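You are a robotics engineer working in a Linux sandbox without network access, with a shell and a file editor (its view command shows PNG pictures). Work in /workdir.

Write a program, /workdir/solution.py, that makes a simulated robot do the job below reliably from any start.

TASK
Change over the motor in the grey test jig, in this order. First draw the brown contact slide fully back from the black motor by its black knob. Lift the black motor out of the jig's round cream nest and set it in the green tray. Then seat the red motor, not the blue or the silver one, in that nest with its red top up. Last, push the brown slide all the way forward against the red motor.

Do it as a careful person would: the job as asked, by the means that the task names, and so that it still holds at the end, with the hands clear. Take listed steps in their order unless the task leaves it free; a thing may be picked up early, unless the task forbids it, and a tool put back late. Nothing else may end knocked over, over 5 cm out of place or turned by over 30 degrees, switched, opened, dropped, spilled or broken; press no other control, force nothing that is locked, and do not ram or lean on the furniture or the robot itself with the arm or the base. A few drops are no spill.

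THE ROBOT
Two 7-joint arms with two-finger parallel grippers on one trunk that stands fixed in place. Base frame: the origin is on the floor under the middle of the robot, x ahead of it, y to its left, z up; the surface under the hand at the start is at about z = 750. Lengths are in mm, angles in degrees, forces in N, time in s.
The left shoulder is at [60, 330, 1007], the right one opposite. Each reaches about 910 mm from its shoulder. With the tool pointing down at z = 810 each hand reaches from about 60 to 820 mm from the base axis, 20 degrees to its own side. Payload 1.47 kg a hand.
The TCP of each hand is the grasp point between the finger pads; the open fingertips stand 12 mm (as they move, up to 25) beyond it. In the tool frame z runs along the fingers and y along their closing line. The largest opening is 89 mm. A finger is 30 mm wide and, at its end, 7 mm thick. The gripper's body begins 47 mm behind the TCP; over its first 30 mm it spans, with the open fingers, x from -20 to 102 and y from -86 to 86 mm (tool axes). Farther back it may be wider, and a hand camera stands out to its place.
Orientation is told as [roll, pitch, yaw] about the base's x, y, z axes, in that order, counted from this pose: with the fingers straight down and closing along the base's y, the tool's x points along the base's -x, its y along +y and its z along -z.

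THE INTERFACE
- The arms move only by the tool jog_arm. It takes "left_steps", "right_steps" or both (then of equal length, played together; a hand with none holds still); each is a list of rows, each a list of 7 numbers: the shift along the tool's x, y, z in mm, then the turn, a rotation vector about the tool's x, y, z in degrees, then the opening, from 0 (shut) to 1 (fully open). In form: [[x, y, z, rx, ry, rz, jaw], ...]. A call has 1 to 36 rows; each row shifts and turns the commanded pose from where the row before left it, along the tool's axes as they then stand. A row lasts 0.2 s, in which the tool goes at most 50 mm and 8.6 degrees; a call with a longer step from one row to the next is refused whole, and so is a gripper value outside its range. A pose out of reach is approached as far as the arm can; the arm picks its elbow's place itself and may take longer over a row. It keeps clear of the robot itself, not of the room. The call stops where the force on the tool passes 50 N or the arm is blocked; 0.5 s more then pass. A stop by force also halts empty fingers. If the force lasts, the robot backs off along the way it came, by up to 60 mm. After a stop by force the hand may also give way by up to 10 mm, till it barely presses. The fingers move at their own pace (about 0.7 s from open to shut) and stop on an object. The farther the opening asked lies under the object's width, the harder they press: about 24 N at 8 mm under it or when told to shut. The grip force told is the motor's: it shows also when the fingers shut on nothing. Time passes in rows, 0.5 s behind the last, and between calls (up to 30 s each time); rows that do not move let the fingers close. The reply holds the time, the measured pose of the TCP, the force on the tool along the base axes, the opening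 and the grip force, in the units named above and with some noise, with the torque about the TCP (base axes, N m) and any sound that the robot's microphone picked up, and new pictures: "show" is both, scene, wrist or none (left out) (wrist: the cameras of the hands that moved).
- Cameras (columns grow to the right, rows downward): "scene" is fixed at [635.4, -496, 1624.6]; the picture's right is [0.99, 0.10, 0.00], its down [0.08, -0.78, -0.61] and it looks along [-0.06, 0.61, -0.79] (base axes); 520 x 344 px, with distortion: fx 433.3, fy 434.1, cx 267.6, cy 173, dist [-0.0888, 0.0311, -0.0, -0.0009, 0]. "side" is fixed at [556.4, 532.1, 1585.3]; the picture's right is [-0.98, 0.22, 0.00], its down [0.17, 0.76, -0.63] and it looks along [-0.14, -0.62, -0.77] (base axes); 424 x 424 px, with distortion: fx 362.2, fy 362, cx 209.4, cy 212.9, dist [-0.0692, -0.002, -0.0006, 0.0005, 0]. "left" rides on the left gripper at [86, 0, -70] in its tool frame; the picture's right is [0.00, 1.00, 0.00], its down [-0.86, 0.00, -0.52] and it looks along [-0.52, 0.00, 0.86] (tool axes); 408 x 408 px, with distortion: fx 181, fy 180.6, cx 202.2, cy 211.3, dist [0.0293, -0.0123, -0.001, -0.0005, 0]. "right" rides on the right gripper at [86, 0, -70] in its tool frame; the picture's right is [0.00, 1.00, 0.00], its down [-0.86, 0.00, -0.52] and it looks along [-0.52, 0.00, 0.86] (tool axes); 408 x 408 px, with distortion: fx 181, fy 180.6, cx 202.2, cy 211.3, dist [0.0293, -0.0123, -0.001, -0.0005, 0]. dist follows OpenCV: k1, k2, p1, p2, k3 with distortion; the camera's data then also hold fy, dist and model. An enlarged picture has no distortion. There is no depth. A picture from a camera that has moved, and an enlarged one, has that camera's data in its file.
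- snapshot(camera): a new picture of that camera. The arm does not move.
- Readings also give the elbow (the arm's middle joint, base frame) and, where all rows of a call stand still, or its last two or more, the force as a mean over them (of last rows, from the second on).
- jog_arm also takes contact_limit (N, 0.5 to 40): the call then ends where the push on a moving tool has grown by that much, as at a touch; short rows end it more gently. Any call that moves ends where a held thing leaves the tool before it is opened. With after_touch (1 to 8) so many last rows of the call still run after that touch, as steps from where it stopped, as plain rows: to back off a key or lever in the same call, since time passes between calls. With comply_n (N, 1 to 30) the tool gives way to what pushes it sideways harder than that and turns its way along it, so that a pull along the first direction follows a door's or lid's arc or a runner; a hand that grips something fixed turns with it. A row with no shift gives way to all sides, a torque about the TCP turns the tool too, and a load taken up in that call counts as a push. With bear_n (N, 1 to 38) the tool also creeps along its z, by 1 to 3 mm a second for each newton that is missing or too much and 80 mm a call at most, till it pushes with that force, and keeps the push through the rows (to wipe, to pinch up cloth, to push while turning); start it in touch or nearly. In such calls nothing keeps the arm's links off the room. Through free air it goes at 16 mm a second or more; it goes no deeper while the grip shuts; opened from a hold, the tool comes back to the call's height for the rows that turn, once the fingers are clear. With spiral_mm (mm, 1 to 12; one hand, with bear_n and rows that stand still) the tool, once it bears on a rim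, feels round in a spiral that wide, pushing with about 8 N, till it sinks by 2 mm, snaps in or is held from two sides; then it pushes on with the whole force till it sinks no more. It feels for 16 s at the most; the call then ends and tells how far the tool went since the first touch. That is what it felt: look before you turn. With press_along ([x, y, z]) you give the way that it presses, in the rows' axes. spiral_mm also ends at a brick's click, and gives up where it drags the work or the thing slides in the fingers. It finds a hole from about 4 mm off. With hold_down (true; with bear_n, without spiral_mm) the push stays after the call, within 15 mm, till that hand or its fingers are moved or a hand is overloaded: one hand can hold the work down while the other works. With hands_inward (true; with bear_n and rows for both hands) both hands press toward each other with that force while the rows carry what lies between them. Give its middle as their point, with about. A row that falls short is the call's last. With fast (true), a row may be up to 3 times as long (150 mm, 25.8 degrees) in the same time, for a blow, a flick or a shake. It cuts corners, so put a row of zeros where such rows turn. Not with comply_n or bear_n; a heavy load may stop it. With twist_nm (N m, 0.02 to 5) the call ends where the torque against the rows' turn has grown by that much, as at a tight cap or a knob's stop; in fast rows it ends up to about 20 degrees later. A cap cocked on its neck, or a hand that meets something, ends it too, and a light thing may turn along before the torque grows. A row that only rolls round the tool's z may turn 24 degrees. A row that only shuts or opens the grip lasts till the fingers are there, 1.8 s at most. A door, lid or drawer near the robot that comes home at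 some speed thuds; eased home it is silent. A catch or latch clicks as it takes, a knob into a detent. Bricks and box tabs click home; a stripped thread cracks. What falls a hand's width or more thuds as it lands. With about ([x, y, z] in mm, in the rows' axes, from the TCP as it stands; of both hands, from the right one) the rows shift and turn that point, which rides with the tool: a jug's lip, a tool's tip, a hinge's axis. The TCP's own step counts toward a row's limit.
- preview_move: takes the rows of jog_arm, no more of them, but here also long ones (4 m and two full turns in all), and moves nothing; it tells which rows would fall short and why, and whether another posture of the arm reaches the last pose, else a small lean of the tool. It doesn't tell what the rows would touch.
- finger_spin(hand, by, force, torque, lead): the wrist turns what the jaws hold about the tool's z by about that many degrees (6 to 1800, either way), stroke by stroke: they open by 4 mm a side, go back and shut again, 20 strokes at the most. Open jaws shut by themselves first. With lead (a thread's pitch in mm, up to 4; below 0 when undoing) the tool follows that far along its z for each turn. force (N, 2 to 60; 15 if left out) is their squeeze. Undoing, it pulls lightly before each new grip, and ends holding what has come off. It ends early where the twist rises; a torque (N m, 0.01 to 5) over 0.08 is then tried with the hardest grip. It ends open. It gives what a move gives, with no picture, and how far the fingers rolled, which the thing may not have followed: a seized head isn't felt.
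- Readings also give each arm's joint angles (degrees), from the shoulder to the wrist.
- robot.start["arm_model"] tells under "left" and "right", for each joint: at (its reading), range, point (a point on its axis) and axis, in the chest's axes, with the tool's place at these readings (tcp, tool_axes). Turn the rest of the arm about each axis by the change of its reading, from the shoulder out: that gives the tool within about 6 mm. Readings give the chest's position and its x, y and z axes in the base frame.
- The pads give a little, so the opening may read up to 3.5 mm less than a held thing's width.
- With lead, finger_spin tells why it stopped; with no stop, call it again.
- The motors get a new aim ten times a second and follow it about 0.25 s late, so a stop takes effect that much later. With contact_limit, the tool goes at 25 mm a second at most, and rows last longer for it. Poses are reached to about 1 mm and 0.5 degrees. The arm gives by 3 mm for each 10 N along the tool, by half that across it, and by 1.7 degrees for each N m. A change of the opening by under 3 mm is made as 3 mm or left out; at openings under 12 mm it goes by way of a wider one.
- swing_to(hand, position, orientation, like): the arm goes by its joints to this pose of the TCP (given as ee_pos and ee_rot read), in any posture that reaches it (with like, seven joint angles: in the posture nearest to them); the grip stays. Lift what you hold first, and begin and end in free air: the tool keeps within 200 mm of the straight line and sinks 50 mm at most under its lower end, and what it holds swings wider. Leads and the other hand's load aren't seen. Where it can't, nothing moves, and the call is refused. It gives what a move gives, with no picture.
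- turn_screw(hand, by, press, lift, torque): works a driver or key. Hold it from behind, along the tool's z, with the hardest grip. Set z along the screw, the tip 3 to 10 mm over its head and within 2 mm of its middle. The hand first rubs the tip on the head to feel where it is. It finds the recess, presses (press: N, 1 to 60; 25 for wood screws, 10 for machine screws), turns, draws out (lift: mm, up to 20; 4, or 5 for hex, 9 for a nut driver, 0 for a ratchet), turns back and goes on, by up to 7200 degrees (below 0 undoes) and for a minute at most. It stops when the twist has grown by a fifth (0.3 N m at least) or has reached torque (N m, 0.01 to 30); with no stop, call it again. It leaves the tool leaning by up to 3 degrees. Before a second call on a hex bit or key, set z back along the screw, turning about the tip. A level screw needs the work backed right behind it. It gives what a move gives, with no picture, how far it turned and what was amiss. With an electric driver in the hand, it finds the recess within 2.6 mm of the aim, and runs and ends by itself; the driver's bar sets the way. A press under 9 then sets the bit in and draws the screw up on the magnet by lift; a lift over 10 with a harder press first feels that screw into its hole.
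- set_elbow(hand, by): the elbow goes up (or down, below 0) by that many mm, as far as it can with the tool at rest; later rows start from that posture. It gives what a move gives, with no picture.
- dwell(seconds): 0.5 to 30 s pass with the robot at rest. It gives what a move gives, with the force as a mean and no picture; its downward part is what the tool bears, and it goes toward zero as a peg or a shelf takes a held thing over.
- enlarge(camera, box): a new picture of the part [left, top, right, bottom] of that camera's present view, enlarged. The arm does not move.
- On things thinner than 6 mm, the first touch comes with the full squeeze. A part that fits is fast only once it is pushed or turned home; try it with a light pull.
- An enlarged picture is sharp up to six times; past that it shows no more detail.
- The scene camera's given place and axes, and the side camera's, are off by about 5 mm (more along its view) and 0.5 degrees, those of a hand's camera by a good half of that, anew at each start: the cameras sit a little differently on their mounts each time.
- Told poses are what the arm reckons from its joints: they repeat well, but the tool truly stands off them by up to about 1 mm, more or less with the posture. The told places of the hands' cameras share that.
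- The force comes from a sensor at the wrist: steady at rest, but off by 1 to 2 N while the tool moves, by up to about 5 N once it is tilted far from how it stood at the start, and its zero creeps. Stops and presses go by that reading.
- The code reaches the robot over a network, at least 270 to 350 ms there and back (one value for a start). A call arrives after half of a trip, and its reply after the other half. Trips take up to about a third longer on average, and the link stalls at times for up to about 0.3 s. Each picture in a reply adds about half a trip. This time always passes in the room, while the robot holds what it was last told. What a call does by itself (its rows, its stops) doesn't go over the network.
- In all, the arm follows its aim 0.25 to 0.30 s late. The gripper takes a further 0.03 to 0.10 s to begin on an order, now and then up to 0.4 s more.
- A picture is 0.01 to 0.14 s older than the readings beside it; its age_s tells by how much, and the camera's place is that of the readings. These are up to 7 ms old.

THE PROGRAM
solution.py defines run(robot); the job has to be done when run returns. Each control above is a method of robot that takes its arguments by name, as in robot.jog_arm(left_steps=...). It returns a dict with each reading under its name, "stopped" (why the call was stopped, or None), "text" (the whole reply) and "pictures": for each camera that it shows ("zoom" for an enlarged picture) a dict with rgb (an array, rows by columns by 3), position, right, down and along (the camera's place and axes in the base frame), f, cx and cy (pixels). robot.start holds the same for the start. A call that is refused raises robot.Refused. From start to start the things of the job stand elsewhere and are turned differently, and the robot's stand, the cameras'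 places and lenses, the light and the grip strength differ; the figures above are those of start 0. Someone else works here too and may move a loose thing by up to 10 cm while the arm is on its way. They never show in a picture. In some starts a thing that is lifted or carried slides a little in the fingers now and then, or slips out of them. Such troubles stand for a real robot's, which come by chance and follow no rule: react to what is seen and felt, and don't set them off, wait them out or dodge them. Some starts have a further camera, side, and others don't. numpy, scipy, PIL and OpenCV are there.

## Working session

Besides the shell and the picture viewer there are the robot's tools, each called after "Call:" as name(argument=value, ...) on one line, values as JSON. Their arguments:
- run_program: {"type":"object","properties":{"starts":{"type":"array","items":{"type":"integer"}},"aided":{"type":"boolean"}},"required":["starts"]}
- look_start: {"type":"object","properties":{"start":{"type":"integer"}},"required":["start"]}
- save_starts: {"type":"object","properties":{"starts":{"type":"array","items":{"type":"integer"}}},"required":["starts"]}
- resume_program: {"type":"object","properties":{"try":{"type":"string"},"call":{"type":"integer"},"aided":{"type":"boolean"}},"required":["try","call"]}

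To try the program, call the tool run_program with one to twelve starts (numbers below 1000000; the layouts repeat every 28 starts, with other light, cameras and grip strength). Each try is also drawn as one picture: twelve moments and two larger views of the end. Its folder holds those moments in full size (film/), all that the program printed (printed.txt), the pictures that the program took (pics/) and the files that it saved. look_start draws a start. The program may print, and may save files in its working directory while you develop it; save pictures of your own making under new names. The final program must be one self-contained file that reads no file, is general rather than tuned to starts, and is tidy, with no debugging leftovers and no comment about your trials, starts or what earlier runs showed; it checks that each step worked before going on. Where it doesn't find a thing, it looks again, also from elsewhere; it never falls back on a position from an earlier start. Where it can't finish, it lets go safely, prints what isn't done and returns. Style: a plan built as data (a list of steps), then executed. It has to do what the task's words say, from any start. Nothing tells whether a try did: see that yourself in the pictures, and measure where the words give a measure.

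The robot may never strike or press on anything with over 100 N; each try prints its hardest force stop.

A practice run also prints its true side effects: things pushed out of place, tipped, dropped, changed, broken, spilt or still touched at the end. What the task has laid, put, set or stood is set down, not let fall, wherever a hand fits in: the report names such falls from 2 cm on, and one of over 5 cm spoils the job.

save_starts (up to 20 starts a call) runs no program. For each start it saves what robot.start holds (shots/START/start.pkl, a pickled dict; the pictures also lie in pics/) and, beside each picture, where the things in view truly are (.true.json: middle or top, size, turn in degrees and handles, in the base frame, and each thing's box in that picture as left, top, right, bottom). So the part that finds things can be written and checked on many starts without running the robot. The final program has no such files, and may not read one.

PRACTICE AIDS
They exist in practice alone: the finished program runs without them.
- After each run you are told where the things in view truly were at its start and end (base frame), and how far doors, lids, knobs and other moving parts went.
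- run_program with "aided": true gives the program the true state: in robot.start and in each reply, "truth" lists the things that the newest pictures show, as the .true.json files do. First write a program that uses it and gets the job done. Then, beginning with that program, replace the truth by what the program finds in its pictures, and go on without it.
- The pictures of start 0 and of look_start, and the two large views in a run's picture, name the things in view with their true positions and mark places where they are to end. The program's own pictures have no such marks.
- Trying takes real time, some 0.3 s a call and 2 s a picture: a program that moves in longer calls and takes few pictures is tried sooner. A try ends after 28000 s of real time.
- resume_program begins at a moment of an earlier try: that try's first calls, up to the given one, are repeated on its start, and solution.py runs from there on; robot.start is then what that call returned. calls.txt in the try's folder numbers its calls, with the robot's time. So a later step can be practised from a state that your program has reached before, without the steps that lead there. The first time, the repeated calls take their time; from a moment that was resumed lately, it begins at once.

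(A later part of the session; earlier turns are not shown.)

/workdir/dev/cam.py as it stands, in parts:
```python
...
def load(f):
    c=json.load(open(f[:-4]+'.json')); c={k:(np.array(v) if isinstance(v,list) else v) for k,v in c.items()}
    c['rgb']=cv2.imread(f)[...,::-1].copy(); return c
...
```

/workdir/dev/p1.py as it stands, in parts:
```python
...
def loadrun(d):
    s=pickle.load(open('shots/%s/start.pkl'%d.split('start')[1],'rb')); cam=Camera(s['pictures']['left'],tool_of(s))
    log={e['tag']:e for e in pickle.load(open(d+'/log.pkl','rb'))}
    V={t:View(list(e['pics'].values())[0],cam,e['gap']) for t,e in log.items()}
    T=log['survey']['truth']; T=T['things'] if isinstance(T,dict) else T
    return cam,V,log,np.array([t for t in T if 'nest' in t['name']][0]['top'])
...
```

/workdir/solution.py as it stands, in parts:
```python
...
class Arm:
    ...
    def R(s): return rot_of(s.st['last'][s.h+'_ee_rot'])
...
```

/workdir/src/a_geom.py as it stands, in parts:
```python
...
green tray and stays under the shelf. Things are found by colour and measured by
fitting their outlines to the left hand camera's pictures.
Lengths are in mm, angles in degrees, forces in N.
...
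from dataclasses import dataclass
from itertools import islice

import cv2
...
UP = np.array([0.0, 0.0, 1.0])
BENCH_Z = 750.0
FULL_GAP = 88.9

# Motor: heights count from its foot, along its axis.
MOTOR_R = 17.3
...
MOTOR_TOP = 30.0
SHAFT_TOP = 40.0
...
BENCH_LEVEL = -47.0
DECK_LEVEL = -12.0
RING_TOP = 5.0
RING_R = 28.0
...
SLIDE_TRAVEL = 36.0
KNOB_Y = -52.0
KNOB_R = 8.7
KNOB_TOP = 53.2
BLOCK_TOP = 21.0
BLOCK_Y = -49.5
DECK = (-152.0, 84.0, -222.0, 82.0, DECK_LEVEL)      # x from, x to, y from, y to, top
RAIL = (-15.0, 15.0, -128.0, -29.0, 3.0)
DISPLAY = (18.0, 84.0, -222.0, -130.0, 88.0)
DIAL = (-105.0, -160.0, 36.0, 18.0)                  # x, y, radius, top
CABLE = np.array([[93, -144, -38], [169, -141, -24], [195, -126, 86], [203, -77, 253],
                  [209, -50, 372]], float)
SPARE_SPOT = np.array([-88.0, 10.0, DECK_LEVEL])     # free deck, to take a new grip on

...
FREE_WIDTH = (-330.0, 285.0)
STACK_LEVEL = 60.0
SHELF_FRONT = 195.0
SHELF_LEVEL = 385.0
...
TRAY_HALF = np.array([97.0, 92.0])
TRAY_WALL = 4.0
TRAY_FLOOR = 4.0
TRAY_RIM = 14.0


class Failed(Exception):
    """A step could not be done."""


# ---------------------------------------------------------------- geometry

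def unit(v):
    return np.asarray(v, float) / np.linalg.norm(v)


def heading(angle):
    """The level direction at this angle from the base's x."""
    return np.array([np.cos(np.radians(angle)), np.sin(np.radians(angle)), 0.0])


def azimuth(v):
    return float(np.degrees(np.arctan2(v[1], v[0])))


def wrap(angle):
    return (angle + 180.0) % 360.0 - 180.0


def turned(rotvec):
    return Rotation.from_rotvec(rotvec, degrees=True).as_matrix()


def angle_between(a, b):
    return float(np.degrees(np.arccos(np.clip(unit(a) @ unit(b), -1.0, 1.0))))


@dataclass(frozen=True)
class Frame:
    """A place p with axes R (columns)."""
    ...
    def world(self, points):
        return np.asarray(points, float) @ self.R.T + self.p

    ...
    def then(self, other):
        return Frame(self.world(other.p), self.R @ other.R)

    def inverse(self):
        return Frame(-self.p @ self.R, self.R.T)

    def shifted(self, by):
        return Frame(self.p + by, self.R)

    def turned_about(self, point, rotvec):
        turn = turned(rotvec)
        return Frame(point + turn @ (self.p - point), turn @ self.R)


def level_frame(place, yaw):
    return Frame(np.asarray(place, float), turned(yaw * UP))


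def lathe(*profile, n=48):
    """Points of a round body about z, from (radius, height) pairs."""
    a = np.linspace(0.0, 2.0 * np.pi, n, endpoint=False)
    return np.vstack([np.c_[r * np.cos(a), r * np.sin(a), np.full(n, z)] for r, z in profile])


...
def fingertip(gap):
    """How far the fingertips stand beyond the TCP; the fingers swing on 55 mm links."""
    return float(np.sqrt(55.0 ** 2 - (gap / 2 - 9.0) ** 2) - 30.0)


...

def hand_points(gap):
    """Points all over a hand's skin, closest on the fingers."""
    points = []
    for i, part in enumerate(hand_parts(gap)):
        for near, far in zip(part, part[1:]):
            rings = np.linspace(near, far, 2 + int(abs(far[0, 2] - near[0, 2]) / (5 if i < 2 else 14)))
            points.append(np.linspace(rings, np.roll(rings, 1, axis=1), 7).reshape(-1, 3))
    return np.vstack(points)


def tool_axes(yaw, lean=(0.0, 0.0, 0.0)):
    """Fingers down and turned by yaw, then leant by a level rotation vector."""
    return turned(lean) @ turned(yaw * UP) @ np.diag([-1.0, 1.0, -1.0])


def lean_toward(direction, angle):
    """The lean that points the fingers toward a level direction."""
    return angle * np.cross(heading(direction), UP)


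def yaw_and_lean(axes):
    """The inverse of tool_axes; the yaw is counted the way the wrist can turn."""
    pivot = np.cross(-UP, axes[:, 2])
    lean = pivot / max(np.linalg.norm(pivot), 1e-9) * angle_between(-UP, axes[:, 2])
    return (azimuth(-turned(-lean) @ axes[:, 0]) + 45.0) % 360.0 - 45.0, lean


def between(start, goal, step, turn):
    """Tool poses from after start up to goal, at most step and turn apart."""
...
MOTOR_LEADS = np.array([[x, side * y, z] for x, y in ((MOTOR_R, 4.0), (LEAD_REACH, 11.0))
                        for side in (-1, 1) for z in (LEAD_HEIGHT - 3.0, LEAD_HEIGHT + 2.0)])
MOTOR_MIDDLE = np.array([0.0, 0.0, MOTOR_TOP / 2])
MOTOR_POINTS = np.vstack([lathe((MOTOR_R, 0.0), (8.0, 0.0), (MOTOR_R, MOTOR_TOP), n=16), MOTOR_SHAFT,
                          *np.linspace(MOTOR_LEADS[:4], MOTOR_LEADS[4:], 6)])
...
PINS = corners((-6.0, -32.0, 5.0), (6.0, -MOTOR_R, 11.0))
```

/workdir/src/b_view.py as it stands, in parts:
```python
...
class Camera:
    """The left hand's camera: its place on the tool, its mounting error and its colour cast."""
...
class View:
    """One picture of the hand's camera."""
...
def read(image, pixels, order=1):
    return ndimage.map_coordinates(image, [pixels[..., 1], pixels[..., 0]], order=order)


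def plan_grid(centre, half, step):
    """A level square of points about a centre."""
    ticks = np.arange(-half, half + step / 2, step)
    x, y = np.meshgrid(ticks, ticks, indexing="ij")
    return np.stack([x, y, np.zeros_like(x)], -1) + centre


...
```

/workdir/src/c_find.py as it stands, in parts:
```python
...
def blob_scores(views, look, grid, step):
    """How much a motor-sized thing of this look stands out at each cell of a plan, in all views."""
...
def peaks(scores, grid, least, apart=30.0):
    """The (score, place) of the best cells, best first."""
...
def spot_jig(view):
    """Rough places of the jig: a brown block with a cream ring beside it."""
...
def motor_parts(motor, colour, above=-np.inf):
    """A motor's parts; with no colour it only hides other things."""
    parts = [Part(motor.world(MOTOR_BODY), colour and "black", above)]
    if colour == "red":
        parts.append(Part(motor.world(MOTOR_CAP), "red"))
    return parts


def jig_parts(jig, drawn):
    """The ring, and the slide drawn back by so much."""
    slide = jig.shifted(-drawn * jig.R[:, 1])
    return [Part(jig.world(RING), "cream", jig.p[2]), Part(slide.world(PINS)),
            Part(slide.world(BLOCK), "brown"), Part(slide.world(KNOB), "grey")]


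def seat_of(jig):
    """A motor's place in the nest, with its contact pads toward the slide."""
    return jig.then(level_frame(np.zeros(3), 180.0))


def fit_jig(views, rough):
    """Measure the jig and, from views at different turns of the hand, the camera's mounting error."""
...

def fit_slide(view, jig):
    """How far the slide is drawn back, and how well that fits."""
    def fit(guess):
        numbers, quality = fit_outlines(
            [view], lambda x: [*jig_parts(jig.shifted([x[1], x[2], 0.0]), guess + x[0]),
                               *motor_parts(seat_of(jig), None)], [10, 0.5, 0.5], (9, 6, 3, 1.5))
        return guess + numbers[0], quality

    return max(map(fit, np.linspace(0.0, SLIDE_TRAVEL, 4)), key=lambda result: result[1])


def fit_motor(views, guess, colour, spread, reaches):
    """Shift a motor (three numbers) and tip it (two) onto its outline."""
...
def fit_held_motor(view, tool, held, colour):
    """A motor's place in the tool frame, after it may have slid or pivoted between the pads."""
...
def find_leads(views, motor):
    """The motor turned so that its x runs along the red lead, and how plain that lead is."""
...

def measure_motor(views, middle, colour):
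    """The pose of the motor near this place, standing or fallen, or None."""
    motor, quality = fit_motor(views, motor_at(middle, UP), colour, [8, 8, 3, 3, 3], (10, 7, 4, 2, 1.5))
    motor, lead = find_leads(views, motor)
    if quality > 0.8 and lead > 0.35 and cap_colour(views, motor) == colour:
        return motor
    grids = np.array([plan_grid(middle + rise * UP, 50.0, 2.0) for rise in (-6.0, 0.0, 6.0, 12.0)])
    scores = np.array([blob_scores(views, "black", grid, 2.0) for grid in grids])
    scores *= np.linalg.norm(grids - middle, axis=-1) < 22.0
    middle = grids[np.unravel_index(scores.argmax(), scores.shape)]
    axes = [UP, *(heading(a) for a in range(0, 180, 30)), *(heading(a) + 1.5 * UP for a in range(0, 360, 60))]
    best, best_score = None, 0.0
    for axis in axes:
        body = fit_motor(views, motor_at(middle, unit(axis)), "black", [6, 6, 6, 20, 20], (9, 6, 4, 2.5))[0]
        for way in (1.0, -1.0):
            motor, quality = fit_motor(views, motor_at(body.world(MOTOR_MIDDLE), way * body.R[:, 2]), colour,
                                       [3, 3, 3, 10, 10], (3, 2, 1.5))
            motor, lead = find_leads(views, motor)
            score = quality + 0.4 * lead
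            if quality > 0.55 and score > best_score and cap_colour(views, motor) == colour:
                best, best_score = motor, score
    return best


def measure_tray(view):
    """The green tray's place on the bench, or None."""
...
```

View /workdir/dev/m.png

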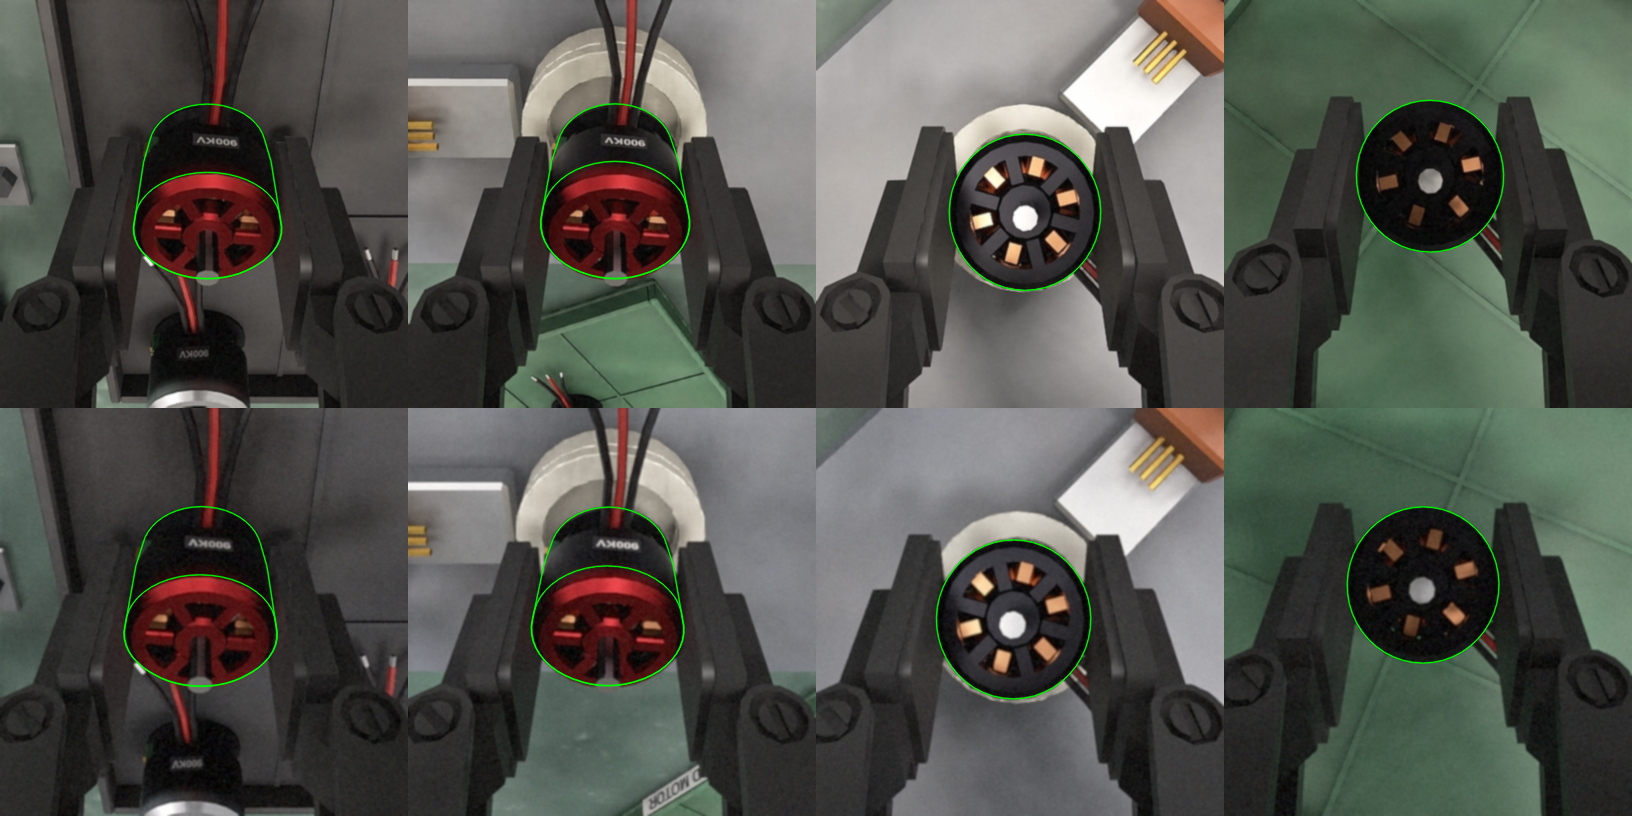

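```bash
cd /workdir && sed -i "s/^MOTOR_BODY = .*/MOTOR_BODY = lathe((MOTOR_R - 1.1, 0.0), (MOTOR_R, STATOR_TOP), (MOTOR_R, CAP_EDGE), (MOTOR_R - 1.7, MOTOR_TOP))/" src/a_geom.py
cat > src/d_move.py <<'EOF'

# ---------------------------------------------------------------- moving

class Hand:
    """One arm with its gripper."""

    def __init__(self, robot, side):
        self.robot, self.side = robot, side
        self.posture = robot.start[f"{side}_joint angles"]
        self.opening = FULL_GAP
        self.note(robot.start)
        self.home = self.pose

    def note(self, reply):
        turn = Rotation.from_euler("xyz", reply[f"{self.side}_ee_rot"], degrees=True)
        self.pose = Frame(np.array(reply[f"{self.side}_ee_pos"], float), turn.as_matrix() @ tool_axes(0.0))
        self.gap = reply[f"{self.side}_finger_gap"]

    def rows(self, goals, step, turn):
        poses = [self.pose]
        for goal in goals:
            poses += between(poses[-1], goal, step, turn)
        steps = [before.inverse().then(after) for before, after in zip(poses, poses[1:])]
        return [np.r_[s.p, Rotation.from_matrix(s.R).as_rotvec(degrees=True), self.opening / FULL_GAP].tolist()
                for s in steps]

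    def play(self, rows, **options):
        """Returns why the arm stopped early, or None."""
        for first in range(0, len(rows), 36):
            reply = self.robot.jog_arm(**{f"{self.side}_steps": rows[first:first + 36]}, **options)
            self.note(reply)
            if reply["stopped"]:
                return reply["stopped"]
        return None

    def move(self, *goals, step=35.0, turn=8.0):
        """Go through free air."""
        stopped = self.play(self.rows([*goals, goals[-1]], step, turn))
        miss = self.pose.inverse().then(goals[-1])
        if stopped or np.linalg.norm(miss.p) > 10.0 or turn_between(self.pose.R, goals[-1].R) > 6.0:
            raise Failed(f"the {self.side} hand's move ended early: {stopped or 'out of reach'}")

    def feel(self, goal, force, step=4.0):
        """Go slowly toward a pose, till the push has grown by this force; returns the way left."""
        self.play(self.rows([goal, goal], step, 2.0), contact_limit=force)
        return float(np.linalg.norm(goal.p - self.pose.p))

    def grip(self, opening):
        self.opening = opening
        self.play(self.rows([self.pose], 1.0, 1.0))

    def can_reach(self, *goals):
        for coarse in (1.0, 2.0, 4.0):
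            rows = self.rows(goals, 80.0 * coarse, 20.0 * coarse)
            if len(rows) <= 36:
                return "fall short" not in self.robot.preview_move(**{f"{self.side}_steps": rows})["text"]
        return False


class Room:
    """What stands about the jig, for keeping the left hand and its load clear of it."""

    def __init__(self, jig, drawn, motors):
        slide = (-16.0, 16.0, BLOCK_Y - 17.5 - drawn, BLOCK_Y + 17.5 - drawn, BLOCK_TOP)
        pins = (-6.0, 6.0, BLOCK_Y - drawn, -MOTOR_R - drawn, PINS[:, 2].max())
        stacks = [(-900.0, 900.0, -900.0, FREE_WIDTH[0], STACK_LEVEL),
                  (-900.0, 900.0, FREE_WIDTH[1], 900.0, STACK_LEVEL)]
        posts = [DIAL, (0.0, 0.0, RING_R, RING_TOP), (0.0, KNOB_Y - drawn, KNOB_R, KNOB_TOP)]
        posts += [(x, y, MOTOR_R + 4.0, z + 25.0) for x, y, z in map(jig.local, motors)]
        self.jig = jig
        self.blocks = np.array([(*box, 0.0) for box in (DECK, RAIL, DISPLAY, slide, pins, *stacks)]
                               + [(x, x, y, y, top, radius) for x, y, radius, top in posts])

    def beside(self, points):
        """How far each point is beside each block, and the blocks' tops."""
        x, y, _ = self.jig.local(points).reshape(-1, 3).T[..., None]
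        x0, x1, y0, y1, top, radius = self.blocks.T
        out = np.array([np.maximum(x0 - x, x - x1), np.maximum(y0 - y, y - y1)])
        return np.hypot(*np.maximum(out, 0.0)) + np.minimum(out.max(0), 0.0) - radius, top + self.jig.p[2]

    def level(self, points, margin=0.0):
        """The height of what is under each point, or within a margin of it."""
        beside, tops = self.beside(points)
        return np.where(beside < margin, tops, BENCH_Z).max(1).reshape(np.shape(points)[:-1])

    def headroom(self, points):
        """How far the points stay from the shelf and from the jig's cable."""
        local = self.jig.local(points)
        least = np.maximum(SHELF_FRONT - local[:, 0], SHELF_LEVEL - local[:, 2]).min()
        for start, run in zip(CABLE, np.diff(CABLE, axis=0)):
            share = np.clip((local - start) @ run / (run @ run), 0.0, 1.0)
            least = min(least, np.linalg.norm(local - start - share[:, None] * run, axis=1).min() - CABLE_R)
        return least

    def clearance(self, points):
        beside, tops = self.beside(points)
        return min(np.maximum(beside, points[:, 2:] - tops).min(), points[:, 2].min() - BENCH_Z,
                   self.headroom(points))

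    def raised(self, pose, points, margin):
        """The pose lifted till these points of the tool pass over everything, tray rims too."""
        points = pose.world(points)
        level = np.maximum(self.level(points, margin), BENCH_Z + TRAY_RIM)
        return pose.shifted(max((level + margin - points[:, 2]).max(), 0.0) * UP)

    def route(self, start, goal, points, margin):
        """Poses from over start to over goal, as low as the margin allows, or None."""
        over_deck = Frame(self.jig.world(SPARE_SPOT + 100.0 * UP), easy_axes(self.jig.p))
        for stops in ([goal], [over_deck, goal]):
            poses = [start]
            for stop in stops:
                poses += between(poses[-1], stop, 1.3 * margin, min(0.5 * margin, 7.0))
            heights = ndimage.maximum_filter1d([self.raised(pose, points, margin).p[2] for pose in poses], 3)
            poses = [pose.shifted((z - pose.p[2]) * UP) for pose, z in zip(poses, heights)]
            if min(self.headroom(pose.world(points)) for pose in poses[1:]) > 0.0:
                return poses
        return None


def easy_axes(place):
    """How the left hand best stands at a place: camera ahead, and leaning out the more the farther it is."""
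    out = (place - SHOULDER) * [1, 1, 0]
    lean = np.clip((np.linalg.norm(out) - 500.0) / 5.0, 0.0, 42.0)
    return tool_axes(azimuth(out) + 180.0, lean_toward(azimuth(out), lean))


def strain(tools, place):
    """How far poses of the left hand are turned from the easy one at a place; infinite out of reach."""
    fingers = tools.R[..., 2]
    to_wrist = tools.p - WRIST_LENGTH * fingers - SHOULDER
    along = (to_wrist * fingers).sum(-1)
    across = np.linalg.norm(np.cross(to_wrist, fingers), axis=-1) - WRIST_OFFSET
    turn = turn_between(tools.R, easy_axes(place))
    return np.where((np.hypot(along, across) < ARM_LENGTH) & (fingers[..., 2] < -0.5) & (turn < 160.0),
                    turn, np.inf)


# ---------------------------------------------------------------- choosing a grip

@dataclass
class Grips:
    """Ways to hold a motor: tool poses in the motor's frame, their openings, and what speaks against each."""
    tools: Frame
    openings: np.ndarray
    costs: np.ndarray

    def tool(self, index):
        return Frame(self.tools.p[index], self.tools.R[index])


def all_grips():
    """Every grip of the table, all round the motor, and the grips by its two ends."""
    kinds = [(Frame(np.array([-back, 0.0, height]), tool_axes(0.0, lean_toward(0.0, lean))), 2 * MOTOR_R, cost)
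             for lean, height, back, cost in SIDE_GRIPS]
    kinds += [(Frame(np.array([-17.0, aside, SHAFT_TOP / 2]), tool_axes(90.0, lean_toward(0.0, 90.0))),
               SHAFT_TOP, END_GRIP_COST + abs(aside)) for aside in (0.0, -6.0, 6.0)]
    leads = np.vstack(np.linspace(MOTOR_LEADS[:4], MOTOR_LEADS[4:], 12))
    rows = []
    for (tool, width, cost), spin, flip in product(kinds, np.arange(0.0, 360.0, 7.5), (0.0, 180.0)):
        tool = level_frame(np.zeros(3), spin).then(tool).then(level_frame(np.zeros(3), flip))
        x, y, z = tool.local(leads).T
        on_leads = ((np.abs(x) < 16.0) & (np.abs(y) > width / 2 - 1.0) & (z < fingertip(width))).any()
        rows.append((tool.p, tool.R, width + 2 * FINGER_ROOM, cost + ON_LEADS_COST * on_leads))
    places, axes, openings, costs = map(np.array, zip(*rows))
    return Grips(Frame(places, axes), openings, costs)


def backed_off(tool, by=APPROACH):
    return tool.shifted(-by * tool.R[:, 2])


def ways_to_move(room, motor, goals, grips):
    """The (grip, opening, goal) that take a motor to one of the (cost, goal) without a collision, best first."""
    def is_clear(at, index):
        tool, points = at.then(grips.tool(index)), hand_points(grips.openings[index])
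        return all(room.clearance(backed_off(tool, by).world(points)) > 2.5 for by in (0.0, APPROACH))

    picks = strain(motor.then(grips.tools), motor.p)
    picks[[i for i in np.flatnonzero(picks < np.inf) if not is_clear(motor, i)]] = np.inf
    costs = np.array([cost + grips.costs + np.hypot(picks, strain(goal.then(grips.tools), goal.p))
                      for cost, goal in goals])
    for cell in np.argsort(costs, axis=None)[:(costs < np.inf).sum()]:
        goal, index = goals[cell // len(picks)][1], cell % len(picks)
        if is_clear(goal, index):
            yield grips.tool(index), grips.openings[index], goal


def inside_tray(tray, motor):
    """How far the motor and its leads stay inside the tray's rim."""
    return TRAY_HALF.min() - TRAY_WALL - np.abs(tray.local(motor.world(MOTOR_POINTS))[:, :2]).max()


def tray_goals(tray):
    """Places for a motor to stand in the tray; the nearer the middle, the better."""
    goals = [(2.0 * np.linalg.norm(spot), tray.then(level_frame(spot + TRAY_FLOOR * UP, yaw)))
             for spot in plan_grid(0.0, 45.0, 15.0).reshape(-1, 3) for yaw in range(0, 360, 15)]
    return [(cost, goal) for cost, goal in goals if inside_tray(tray, goal) > 10.0]


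def regrip_goals(jig, motor):
    """Places on the jig's deck to take a new grip: standing, or else lying so that it can be stood up."""
    spot = jig.world(SPARE_SPOT)
    goals = [(STAND_ON_DECK_COST, level_frame(spot, yaw)) for yaw in range(0, 360, 15)]
    axis = motor.R[:, 2]
    if axis[2] < 0.9:
        flat = motor.turned_about(motor.p, lean_toward(azimuth(axis), angle_between(axis, UP) - 90.0))
        for turn in range(-60, 61, 15):
            axes = turned((azimuth(SHOULDER - spot) + turn - azimuth(axis)) * UP) @ flat.R
            goals.append((LAY_ON_DECK_COST + abs(turn), Frame(spot + MOTOR_R * UP - axes @ MOTOR_MIDDLE, axes)))
    return goals
EOF
cat > src/e_job.py <<'EOF'

# ---------------------------------------------------------------- the job

class Job:
    """What the robot knows of the room, and the things that it can do there."""

    def __init__(self, robot):
        self.robot = robot
        self.left, self.right = Hand(robot, "left"), Hand(robot, "right")
        self.lens = robot.start["pictures"]["left"]
        self.camera = Camera(self.lens, self.left.pose)
        self.grips = all_grips()
        self.jig = None
        self.drawn = 0.0
        self.tray = None
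        self.motors = {}       # the middle of each motor where it was last seen, by colour
        self.in_vain = []      # the (pick, place) poses of moves that did not work

    def room(self, without=None):
        return Room(self.jig, self.drawn, [at for colour, at in self.motors.items() if colour != without])

    # ------------------------------------------------------------ looking

    def snapshot(self):
        return View(self.robot.snapshot(camera="left")["pictures"]["left"], self.camera, self.left.gap)

    def zoom(self, point, radius):
        """An enlarged picture of what lies within a radius of a point."""
        x, y, depth = self.left.pose.then(self.camera.on_tool).local(point)
        middle = np.array([self.lens["cx"], self.lens["cy"]])
        box = middle + self.lens["f"] / depth * np.array([[x - radius, y - radius], [x + radius, y + radius]])
        box = np.clip(box, 0, len(self.lens["rgb"]) - 1).astype(int).ravel().tolist()
        return View(self.robot.enlarge(camera="left", box=box)["pictures"]["zoom"], self.camera, self.left.gap)

    def travel(self, goal, opening=FULL_GAP, without=None):
        """Take the empty left hand to a pose, well clear of everything."""
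        route = self.room(without).route(self.left.pose, goal, hand_points(FULL_GAP), TRAVEL_MARGIN)
        if route is None:
            raise Failed("the left hand has no clear way")
        self.left.opening = opening
        self.left.move(*route, goal)

    def viewpoints(self, point, distance, count):
        """Take the camera to so many places round a point, one after another."""
        room, poses = self.room(), {}
        for roll in (0.0, 50.0, -50.0, 90.0, -90.0, 25.0, -25.0):
            at_point = Frame(point, easy_axes(point) @ turned(roll * UP))
            for back in distance + np.arange(0.0, 120.0, 20.0):
                pose = backed_off(at_point, back)
                if strain(pose, point) < np.inf and room.clearance(pose.world(hand_points(FULL_GAP))) > TRAVEL_MARGIN:
                    poses[roll] = pose
                    break
        poses = [poses[roll] for roll in sorted(list(poses)[:count])]
        if poses and turn_between(self.left.pose.R, poses[0].R) > turn_between(self.left.pose.R, poses[-1].R):
            poses.reverse()
        for pose in poses:
            self.travel(pose)
            yield

    def find_jig(self):
        self.right.move(RIGHT_REST)
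        for place in SURVEY_PLACES:
            self.left.move(Frame(np.array(place), tool_axes(0.0)))
            for rough in spot_jig(self.snapshot()):
                views = []
                for offset, yaw, lean in JIG_VIEWS:
                    self.left.move(Frame(rough.p + offset, tool_axes(yaw, lean_toward(yaw + 180.0, lean))))
                    views.append(self.zoom(rough.world([0.0, KNOB_Y / 2, BLOCK_TOP]), 70.0))
                jig, quality = fit_jig(views, rough)
                if quality > 0.7:
                    self.jig = jig
                    self.motors = {"black": jig.world(MOTOR_MIDDLE)}
                    return
                self.camera.error = np.zeros(6)
        raise Failed("the jig is not to be seen")

    def find_tray(self):
        targets = [self.jig.world(place) for place in TRAY_SEARCH]
        for target in ([self.tray.p] if self.tray else []) + targets:
            for _ in self.viewpoints(target, 170.0, 1):
                tray = measure_tray(self.snapshot())
                if tray:
                    self.tray = tray
                    return tray
        raise Failed("the green tray is not to be seen")

    def motor_candidates(self, colour):
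        """Where the motor may be: where it was, then whatever looks like it there and farther afield."""
        last = [self.motors[colour]] if colour in self.motors else []
        yield from last
        for target in last + [self.jig.world(place) for place in MOTOR_SEARCH]:
            views = [self.snapshot() for _ in self.viewpoints(target, 150.0, 2)]
            if views:
                self.motors.update(spot_spare_motors(views, self.room(), target))
                yield from islice(spot_motors(views, self.room(colour), target, colour), 3)

    def find_motor(self, colour):
        for middle in self.motor_candidates(colour):
            views = [self.zoom(middle, 70.0) for _ in self.viewpoints(middle, 75.0, 3)]
            motor = measure_motor(views, middle, colour) if views else None
            if motor:
                self.motors[colour] = motor.world(MOTOR_MIDDLE)
                return motor
        raise Failed(f"the {colour} motor is not to be seen")

    # ------------------------------------------------------------ the slide

    def move_slide(self, drawn):
        """With the right hand, take the slide by its knob to one of its stops."""
        def at_knob(back):
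            return self.jig.then(Frame(np.array([0.0, KNOB_Y - back, KNOB_TOP + 4.0]), tool_axes(-15.0)))

        self.travel(LEFT_REST)
        hand = self.right
        hand.opening = 40.0
        try:
            hand.move(backed_off(at_knob(self.drawn), 120.0))
            hand.move(backed_off(at_knob(self.drawn), 30.0))
            if hand.feel(at_knob(self.drawn), 8.0) > 5.0:
                raise Failed("the fingers met something over the knob")
            hand.grip(5.0)
            if abs(hand.gap - 2 * KNOB_R) > 5.0:
                raise Failed("the fingers missed the knob")
            overrun = 8.0
            for force in SLIDE_FORCES:
                if hand.feel(at_knob(drawn + (overrun if drawn else -overrun)), force, step=2.0) < overrun + 1.0:
                    break
        finally:
            hand.grip(36.0)
            hand.move(backed_off(hand.pose, 120.0), RIGHT_REST, step=25.0)

    def check_slide(self, drawn):
        middle = self.jig.world([0.0, BLOCK_Y - drawn / 2, BLOCK_TOP])
        views = [self.zoom(middle, 85.0) for _ in self.viewpoints(middle, 90.0, 2)]
        found, quality = fit_slide(views, self.jig) if views else (None, 0.0)
        if quality < 0.6:
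            raise Failed("the slide is not to be seen")
        self.drawn = float(np.clip(found, 0.0, SLIDE_TRAVEL))
        if abs(self.drawn - drawn) > 1.5:
            raise Failed(f"the slide is {abs(self.drawn - drawn):.0f} mm from its stop")

    # ------------------------------------------------------------ the motors

    def choose_way(self, colour, motor, goals, grips):
        """The best way to move a motor that the arm confirms and that has not failed before."""
        ways = ways_to_move(self.room(colour), motor, goals, grips)
        fresh = (way for way in ways if not any(
            alike(motor.then(way[0]), pick) and alike(way[2].then(way[0]), place) for pick, place in self.in_vain))
        for grip, opening, goal in islice(fresh, 25):
            pick, place = motor.then(grip), goal.then(grip)
            if self.left.can_reach(backed_off(pick), pick, place.shifted(30.0 * UP), place.shifted(-5.0 * UP)):
                return grip, opening, goal
            self.in_vain.append((pick, place))
        raise Failed(f"the hand cannot get at the {colour} motor and its place")

    def pick_up(self, colour, motor, grip, opening):
        """Returns the motor's place in the tool frame."""
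        self.travel(backed_off(motor.then(grip)), opening, without=colour)
        view = self.zoom(motor.world(MOTOR_MIDDLE), 60.0)
        now, quality = fit_motor([view], motor, colour, [3, 3, 1, 1, 1], (6, 3, 1.5))
        if quality < 0.5 or np.linalg.norm(now.p - motor.p) > 4.0:
            raise Failed(f"the {colour} motor is no longer where it was")
        if self.left.feel(motor.then(grip), 6.0) > 5.0:
            self.left.move(backed_off(self.left.pose), step=10.0)
            raise Failed(f"the fingers met something beside the {colour} motor")
        self.left.grip(SQUEEZE)
        if not self.holds_motor():
            raise Failed(f"the fingers missed the {colour} motor")
        held = self.left.pose.inverse().then(motor)
        return Frame(np.array([held.p[0], grip.inverse().p[1], held.p[2]]), grip.R.T)

    def holds_motor(self):
        return self.left.opening == SQUEEZE and self.left.gap > 2 * MOTOR_R - 6.0

    def carry(self, colour, held, goal):
        """Take the motor in the hand to just over its goal, low over what lies between."""
        points = np.vstack([hand_points(2 * MOTOR_R), held.world(MOTOR_POINTS)])
        route = self.room(colour).route(self.left.pose, goal.then(held.inverse()), points, CARRY_MARGIN)
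        if route is None:
            raise Failed(f"there is no clear way for the {colour} motor")
        try:
            self.left.move(route[0], step=5.0)
            self.left.move(*route[1:], step=15.0, turn=6.0)
        finally:
            self.note_motor_below(colour, self.left.pose.then(held))
        if not self.holds_motor():
            raise Failed(f"the {colour} motor slipped out of the fingers")

    def note_motor_below(self, colour, motor):
        middle = motor.world(MOTOR_MIDDLE)
        self.motors[colour] = np.r_[middle[:2], self.room(colour).level(middle) + MOTOR_R]

    def look_at_held(self, colour, held):
        """The motor's place in the tool frame as it is now."""
        view = self.zoom(self.left.pose.then(held).world(MOTOR_MIDDLE), 50.0)
        seen, quality = fit_held_motor(view, self.left.pose, held, colour)
        if quality < 0.55:
            return held
        return seen if turn_between(seen.R, held.R) > 6.0 else Frame(seen.p, held.R)

    def let_go(self, opening):
        self.left.grip(opening)
        self.left.move(backed_off(self.left.pose), step=10.0)

    def move_motor(self, colour, motor, goals, new_goals=None):
        """Move a motor to one of the goals, or else to where it can be gripped anew; True for a goal.

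        new_goals(goal) is asked just before it is set down, and tells others if that one no longer serves.
        """
        grip, opening, goal = self.choose_way(colour, motor, goals + regrip_goals(self.jig, motor), self.grips)
        final = any(goal is wanted for _, wanted in goals)
        self.in_vain.append((motor.then(grip), goal.then(grip)))
        held = self.pick_up(colour, motor, grip, opening)
        self.in_vain.pop()
        self.carry(colour, held, goal)
        others = new_goals(goal) if final and new_goals else None
        if others:
            same_grip = Grips(Frame(grip.p[None], grip.R[None]), np.array([opening]), np.zeros(1))
            goal = self.choose_way(colour, self.left.pose.then(held), others, same_grip)[2]
            self.carry(colour, held, goal)
        held = self.look_at_held(colour, held)
        place = goal.then(held.inverse())
        self.left.move(place.shifted((self.left.pose.p[2] - place.p[2]) * UP), step=4.0, turn=3.0)
        self.left.feel(place.shifted(-8.0 * UP), 4.0, step=2.0)
        self.motors[colour] = goal.world(MOTOR_MIDDLE)
        self.let_go(opening)
        return final

    def tray_goals_if_moved(self, goal):
        tray = measure_tray(self.snapshot())
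        if tray is None or inside_tray(tray, goal) > 3.0:
            return None
        self.tray = tray
        return tray_goals(tray)

    def put_in_tray(self, colour):
        for _ in range(GRIPS_IN_A_ROW):
            goals = tray_goals(self.find_tray())
            if self.move_motor(colour, self.find_motor(colour), goals, self.tray_goals_if_moved):
                return

    def check_in_tray(self, colour):
        motor = self.find_motor(colour)
        if inside_tray(self.find_tray(), motor) < -2.0:
            raise Failed(f"the {colour} motor is not inside the green tray")
        if angle_between(motor.R[:, 2], UP) > 12.0:
            raise Failed(f"the {colour} motor does not stand upright in the green tray")

    def seat_in_nest(self, colour):
        goals = [(20.0 * abs(yaw), seat_of(self.jig).then(level_frame(np.zeros(3), yaw))) for yaw in (0, -10, 10)]
        for _ in range(GRIPS_IN_A_ROW):
            if self.move_motor(colour, self.find_motor(colour), goals):
                return

    def check_in_nest(self, colour):
        motor = seat_of(self.jig).inverse().then(self.find_motor(colour))
        if np.linalg.norm(motor.world(MOTOR_MIDDLE) - MOTOR_MIDDLE) > 4.0 or angle_between(motor.R[:, 2], UP) > 5.0:
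            raise Failed(f"the {colour} motor does not sit in the nest")
        if abs(azimuth(motor.R[:, 0])) > 25.0:
            raise Failed(f"the {colour} motor's contacts do not face the slide")

    def make_safe(self):
        """Set down whatever the left hand still grips, right where it is."""
        if self.holds_motor():
            self.left.feel(self.left.pose.shifted(-120.0 * UP), 4.0)
        if self.left.opening == SQUEEZE:
            self.let_go(SHAFT_TOP + 2 * FINGER_ROOM)

    def clear_hands(self):
        self.travel(LEFT_REST)
        self.right.move(RIGHT_REST)


@dataclass
class Step:
    """One step of the job; act and check raise Failed where it did not work."""
    name: str
    act: Callable
    check: Callable = None
    arguments: tuple = ()
    tries: int = 3


PLAN = [
    Step("find the jig", Job.find_jig),
    Step("draw the slide back", Job.move_slide, Job.check_slide, (SLIDE_TRAVEL,)),
    Step("set the black motor in the green tray", Job.put_in_tray, Job.check_in_tray, ("black",), tries=8),
    Step("seat the red motor in the nest", Job.seat_in_nest, Job.check_in_nest, ("red",), tries=8),
    Step("push the slide forward", Job.move_slide, Job.check_slide, (0.0,)),
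    Step("take the hands clear", Job.clear_hands),
]


def attempt(job, action, *arguments):
    """Run one action; tells whether it worked."""
    try:
        action(job, *arguments)
    except (Failed, job.robot.Refused) as trouble:
        print(f"  {trouble}")
        return False
    return True


def carry_out(job, step):
    for _ in range(step.tries):
        if all(attempt(job, action, *step.arguments) for action in (step.act, step.check) if action):
            return True
        attempt(job, Job.make_safe)
    return False


def run(robot):
    job = Job(robot)
    for index, step in enumerate(PLAN):
        if not carry_out(job, step):
            if job.jig:
                attempt(job, Job.clear_hands)
            print("Not done: " + "; ".join(left.name for left in PLAN[index:]))
            return
        print(f"Done: {step.name}")
EOF
python3 - <<'EOF'
s=open('/workdir/src/a_geom.py').read()
s=s.replace("from itertools import islice\n","from functools import lru_cache\nfrom itertools import islice, product\nfrom typing import Callable\n")
s=s.replace("""FULL_GAP = 88.9
""","""
# The left arm.
SHOULDER = np.array([60.0, 330.0, 1007.0])
ARM_LENGTH = 640.0
WRIST_LENGTH = 247.0
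WRIST_OFFSET = 76.0
FULL_GAP = 88.9
""")
s=s.replace("""SPARE_SPOT =""","""CABLE_R = 15.0                                       # with room for its sag
SPARE_SPOT =""")
s=s.replace("""TRAY_RIM = 14.0
""","""TRAY_RIM = 14.0

# Where to look: from places in the base frame, then at places in the jig's frame.
SURVEY_PLACES = [(540.0, 0.0, 980.0), (480.0, -110.0, 1000.0), (520.0, 160.0, 1000.0), (400.0, 30.0, 1000.0)]
JIG_VIEWS = [((15, -20, 95), 0.0, 0.0), ((0, -5, 100), 70.0, 20.0), ((-20, 0, 100), 140.0, 40.0)]  # yaw, lean
TRAY_SEARCH = [(x, y, BENCH_LEVEL) for x, y in ((250, 60), (280, -10), (250, 170), (120, 190))]
MOTOR_SEARCH = [(x, y, DECK_LEVEL) for x, y in ((-90, 170), (0, 0), (200, 60), (80, 190), (-220, 60), (-80, -130))]

# Handling.
TRAVEL_MARGIN = 25.0
CARRY_MARGIN = 10.0
APPROACH = 50.0
FINGER_ROOM = 7.5
SQUEEZE = 20.0
SLIDE_FORCES = (12.0, 25.0, 40.0)
GRIPS_IN_A_ROW = 3

# Grips across a motor's can: the fingers' angle to its axis, the TCP's height and set-back, and a cost.
SIDE_GRIPS = [(0, 35.0, 0.0, 0), (40, 37.0, 7.0, 50), (20, 36.5, 4.0, 60), (55, 31.5, 16.5, 200),
              (35, 34.0, 14.2, 200), (90, 26.0, 14.0, 120), (70, 31.0, 18.0, 160), (110, 21.0, 18.0, 160),
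              (125, 17.5, 18.5, 200), (145, 15.0, 16.2, 220)]
END_GRIP_COST = 260.0
STAND_ON_DECK_COST = 600.0
LAY_ON_DECK_COST = 1200.0
ON_LEADS_COST = 2000.0
""")
s=s.replace('''@dataclass(frozen=True)
class Frame''','''def turn_between(axes, other):
    return np.degrees(np.arccos(np.clip(((axes * other).sum((-2, -1)) - 1.0) / 2, -1.0, 1.0)))


@dataclass(frozen=True)
class Frame''')
s=s.replace('''def lathe(''','''def alike(pose, other):
    return np.linalg.norm(pose.p - other.p) < 12.0 and turn_between(pose.R, other.R) < 20.0


def lathe(''')
s=s.replace("def hand_points(gap):","@lru_cache(maxsize=None)\ndef hand_points(gap):")
s=s.replace('''def wrap(angle):
    return (angle + 180.0) % 360.0 - 180.0


''','')
s+='''LEFT_REST = Frame(np.array([400.0, 240.0, 1000.0]), tool_axes(160.0))
RIGHT_REST = Frame(np.array([330.0, -380.0, 1050.0]), tool_axes(0.0))
'''
open('/workdir/src/a_geom.py','w').write(s)
s=open('/workdir/src/c_find.py').read()
s=s.replace("def fit_slide(view, jig):","def fit_slide(views, jig):").replace("[view], lambda x: [*jig_parts(jig.shifted","views, lambda x: [*jig_parts(jig.shifted").replace("                               *motor_parts(seat_of(jig), None)]","                              *motor_parts(seat_of(jig), None)]")
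s=s.replace('''def measure_motor(''','''def spot_spare_motors(views, room, centre):
    """The middles of the blue and the silver motor, where they stand in view beside the jig."""
    grid = plan_grid(np.r_[centre[:2], BENCH_Z + TRAY_FLOOR + MOTOR_TOP], 220.0, 2.5)
    beside_jig = room.beside(grid)[0][:, 0].reshape(grid.shape[:2]) > MOTOR_R
    for colour in ("blue", "silver"):
        for _, top in islice(peaks(blob_scores(views, colour, grid, 2.5) * beside_jig, grid, 0.2), 6):
            motor, lead = find_leads(views, level_frame(top - MOTOR_TOP * UP, 0.0))
            if lead > 0.2:
                yield colour, motor.world(MOTOR_MIDDLE)
                break


def spot_motors(views, room, centre, colour):
    """Middles of what looks like the motor of this colour, likeliest first."""
    grid = plan_grid(centre, 220.0, 2.5)
    level = room.level(grid)
    grid[..., 2] = level + 20.0
    scores = blob_scores(views, "black", grid, 2.5)
    if colour == "red":
        scores = 0.5 * scores + 2.0 * blob_scores(views, "red", grid + 8.0 * UP, 2.5)
    scores *= (level < room.jig.p[2] + RING_TOP + 1.0) / (1.0 + np.linalg.norm(grid - centre, axis=-1) / 400.0)
    return (place for _, place in peaks(scores, grid, 0.1, apart=40.0))


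def measure_motor(''')
open('/workdir/src/c_find.py','w').write(s)
EOF
cat > build.sh <<'EOF'
#!/bin/bash
cd /workdir; (for f in src/a_geom.py src/b_view.py src/c_find.py src/d_move.py; do cat $f; echo; done; cat src/e_job.py "$@") > solution.py
EOF
chmod +x build.sh; ./build.sh; wc -l solution.py
cat > dev/base.py <<'EOF'
import pickle,glob,time,json,sys
for f in 'a_geom b_view c_find d_move e_job'.split(): exec(compile(open(f'/workdir/src/{f}.py').read(),f,'exec'))
exec('\n'.join(open('/workdir/dev/p1.py').read().split("if __name__")[0].split('\n')[2:]))
np.set_printoptions(precision=1,suppress=True,linewidth=200)
def wrap(a): return (a+180)%360-180
def truths(k):
    out=[]
    for f in glob.glob(f'/workdir/shots/{k}/pics/*.true.json'):
        T=json.load(open(f)); out+=T['things'] if isinstance(T,dict) else T
    return out
def desc(t):
    y,l=yaw_and_lean(t.R); return '%s yaw %.0f lean %.0f>%.0f'%(t.p,y,np.linalg.norm(l),azimuth(t.R[:,2]))
EOF
cat > dev/p5.py <<'EOF'
exec(open('/workdir/dev/base.py').read())
t0=time.time(); G=all_grips(); print(len(G.costs),(G.costs>1999).sum(),len(hand_points(50.)),time.time()-t0)
for y in (-30,0,100,180,250,300):
    for d in (0,50,200):
        a,b=yaw_and_lean(tool_axes(y,lean_toward(d,40))); assert abs(a-y)<1e-6 and np.allclose(b,lean_toward(d,40))
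assert np.allclose(tool_axes(140,lean_toward(320,40)),Rotation.from_euler('xyz',[0,40,140],degrees=True).as_matrix()@tool_axes(0))
for k in range(28):
    T=truths(k); n=np.array([t for t in T if 'nest' in t['name']][0]['top']); tr=[t for t in T if t['name']=='tested motor tray'][0]
    J=level_frame(n,0); tray=level_frame(np.array(tr['top'])-[0,0,4],tr['yaw']); room=Room(J,36,[n+[-41,159,-28],n+[-43,222,-28]])
    t0=time.time(); m=seat_of(J); g,o,goal=next(ways_to_move(room,m,tray_goals(tray)+regrip_goals(J,m),G))
    pts=np.vstack([hand_points(35.),g.inverse().world(MOTOR_POINTS)]); r=room.route(m.then(g),goal.then(g),pts,10)
    print(k,desc(m.then(g)),'|',desc(goal.then(g)),'off',tray.local(goal.p)[:2],'in %.0f'%inside_tray(tray,goal),'head %.0f'%min(room.headroom(p.world(pts)) for p in r),len(r),'%.1fs'%(time.time()-t0),end=' ')
    m=level_frame(n+[-130,163,-43],174); g,o,goal=next(ways_to_move(room,m,[(0,seat_of(J))],G)); print('red',desc(m.then(g))[20:])
for d in sorted(glob.glob('runs/006_*')):
    cam,V,log,n=loadrun(d)
    J,q=fit_jig([V['v1'],V['v2'],V['v3']],next(spot_jig(V['survey']))); vs=[V['reds'],V['survey']]; c=J.world(MOTOR_SEARCH[0]); t0=time.time()
    sp=dict(spot_spare_motors(vs,Room(J,0,[]),c)); print({k:v-n for k,v in sp.items()},[p-n for p in islice(spot_motors(vs,Room(J,0,list(sp.values())),c,'red'),3)],'%.1f'%(time.time()-t0))
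EOF
python3 dev/p5.py
```

```text
1205 solution.py
1248 256 1932 0.06340289115905762
0 [509.4 -25.7 834. ] yaw 142 lean 40>-38 | [748.7  -2.9 791. ] yaw 154 lean 40>-27 off [0. 0.] in 33 head 79 20 1.0s red  144 lean 0>0
1 [559.4 -25.7 834. ] yaw 142 lean 40>-38 | [821.7 -49.  791. ] yaw 154 lean 40>-26 off [0. 0.] in 32 head 39 22 0.7s red  144 lean 0>0
2 [558.9 -26.5 834. ] yaw 150 lean 40>-30 | [785.8 -46.7 791. ] yaw 152 lean 40>-28 off [0. 0.] in 32 head 46 19 0.8s red  144 lean 0>0
3 [559.4 -25.7 834. ] yaw 142 lean 40>-38 | [800.2  91.6 791. ] yaw 166 lean 40>-14 off [0. 0.] in 35 head 107 22 0.8s red  144 lean 0>0
4 [609.4 -25.7 834. ] yaw 142 lean 40>-38 | [878.3  93.9 791. ] yaw 164 lean 40>-16 off [0. 0.] in 35 head 106 24 0.8s red  152 lean 0>0
5 [509.4 -25.7 834. ] yaw 142 lean 40>-38 | [801.2  79.8 791. ] yaw 165 lean 40>-15 off [0. 0.] in 35 head 106 26 0.8s red  144 lean 0>0
6 [558.9  23.5 834. ] yaw 150 lean 40>-30 | [839.7  -5.9 791. ] yaw 154 lean 40>-26 off [0. 0.] in 35 head 35 23 0.7s red  152 lean 0>0
7 [558.9  23.5 834. ] yaw 150 lean 40>-30 | [828.2 176.8 791. ] yaw 165 lean 40>-15 off [0. 0.] in 32 head 107 26 0.8s red  152 lean 0>0
8 [608.9 -26.5 834. ] yaw 150 lean 40>-30 | [836.7  14.8 791. ] yaw 157 lean 40>-23 off [-15.  -0.] in 17 head 90 20 0.7s red  152 lean 0>0
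9 [558. -30. 834.] yaw 180 lean 40>-0 | [839.5  -9.1 791. ] yaw 147 lean 40>-33 off [30. 30.] in 11 head 72 23 0.9s red  144 lean 0>0
10 [510.1 -75.1 834. ] yaw 135 lean 40>-45 | [821.6 -51.9 791. ] yaw 156 lean 40>-24 off [ 15. -30.] in 17 head 72 26 1.1s red  136 lean 0>0
11 [609.4 -25.7 834. ] yaw 142 lean 40>-38 | [820.7 -49.6 791. ] yaw 152 lean 40>-28 off [-15.   0.] in 20 head 42 18 0.7s red  152 lean 0>0
12 [559.4 -25.7 834. ] yaw 142 lean 40>-38 | [866.3  69.1 791. ] yaw 162 lean 40>-18 off [0. 0.] in 35 head 106 26 0.9s red  144 lean 0>0
13 [608.9 -26.5 834. ] yaw 150 lean 40>-30 | [853.   31.4 791. ] yaw 163 lean 40>-17 off [  0. -15.] in 20 head 98 21 0.7s red  152 lean 0>0
14 [509.4 -25.7 834. ] yaw 142 lean 40>-38 | [800.5  92.6 791. ] yaw 158 lean 40>-22 off [0. 0.] in 33 head 107 26 0.9s red  144 lean 0>0
15 [559.4 -25.7 834. ] yaw 142 lean 40>-38 | [848.3  30.9 791. ] yaw 164 lean 40>-16 off [0. 0.] in 35 head 92 24 1.0s red  144 lean 0>0
16 [608.9 -26.5 834. ] yaw 150 lean 40>-30 | [858.2 117.7 791. ] yaw 166 lean 40>-14 off [0. 0.] in 32 head 107 24 0.7s red  152 lean 0>0
17 [508.9  23.5 834. ] yaw 150 lean 40>-30 | [850.3  46.  791. ] yaw 163 lean 40>-17 off [0. 0.] in 35 head 72 28 0.8s red  144 lean 0>0
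18 [608.9 -26.5 834. ] yaw 150 lean 40>-30 | [822.1 -35.7 791. ] yaw 152 lean 40>-28 off [ -0. -15.] in 20 head 54 18 0.8s red  152 lean 0>0
19 [559.4 -25.7 834. ] yaw 142 lean 40>-38 | [808.2  73.8 791. ] yaw 166 lean 40>-15 off [0. 0.] in 32 head 107 22 0.8s red  144 lean 0>0
20 [608.9 -26.5 834. ] yaw 150 lean 40>-30 | [824.8 -38.  791. ] yaw 156 lean 40>-24 off [-0. 15.] in 35 head 53 18 1.1s red  152 lean 0>0
21 [559.4 -25.7 834. ] yaw 142 lean 40>-38 | [788.7  36.  791. ] yaw 154 lean 40>-26 off [0. 0.] in 35 head 102 20 1.2s red  144 lean 0>0
22 [509.4 -25.7 834. ] yaw 142 lean 40>-38 | [786.4  47.2 791. ] yaw 162 lean 40>-18 off [0. 0.] in 35 head 101 24 0.9s red  144 lean 0>0
23 [559.4 -25.7 834. ] yaw 142 lean 40>-38 | [812.9 -46.6 791. ] yaw 150 lean 40>-30 off [0. 0.] in 35 head 46 21 1.1s red  144 lean 0>0
24 [609.4 -25.7 834. ] yaw 142 lean 40>-38 | [843.5  47.6 791. ] yaw 158 lean 40>-22 off [0. 0.] in 32 head 108 21 1.1s red  152 lean 0>0
25 [559.4 -25.7 834. ] yaw 142 lean 40>-38 | [810.8 -14.7 791. ] yaw 151 lean 40>-29 off [0. 0.] in 32 head 70 21 1.3s red  144 lean 0>0
26 [559.4 -25.7 834. ] yaw 142 lean 40>-38 | [785.5 -15.3 791. ] yaw 157 lean 40>-23 off [0. 0.] in 32 head 72 19 0.8s red  144 lean 0>0
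27 [559.4 -25.7 834. ] yaw 142 lean 40>-38 | [857.5  44.7 791. ] yaw 157 lean 40>-23 off [0. 0.] in 35 head 97 25 0.8s red  144 lean 0>0
{'blue': array([-47. , 216.9, -28. ]), 'silver': array([-42. , 156.9, -28. ])} [array([-129.5,  159.4,  -27. ]), array([-77. , 149.4, -27. ]), array([-79.5, 206.9, -27. ])] 0.2
{'blue': array([-46.5, 217.7, -28. ]), 'silver': array([-41.5, 157.7, -28. ])} [array([-129. ,  160.2,  -27. ]), array([-76.5, 150.2, -27. ]), array([-81.5, 210.2, -27. ])] 0.1
{'blue': array([-48.6, 219.7, -28. ]), 'silver': array([-43.6, 157.2, -28. ])} [array([-131.1,  159.7,  -27. ]), array([-78.6, 149.7, -27. ]), array([-83.6, 212.2, -27. ])] 0.1
{'blue': array([-46.3, 216.1, -28. ]), 'silver': array([-43.8, 156.1, -28. ])} [array([-128.8,  158.6,  -27. ]), array([-81.3, 208.6, -27. ]), array([-78.8, 148.6, -27. ])] 0.1
{'blue': array([-46.7, 217.7, -28. ]), 'silver': array([-41.7, 157.7, -28. ])} [array([-126.7,  160.2,  -27. ]), array([-76.7, 150.2, -27. ]), array([-81.7, 210.2, -27. ])] 0.2
{'blue': array([-41.5, 219.7, -28. ]), 'silver': array([-44. , 157.2, -28. ])} [array([-129. ,  159.7,  -27. ]), array([-79. , 149.7, -27. ]), array([-76.5, 209.7, -27. ])] 0.1
```

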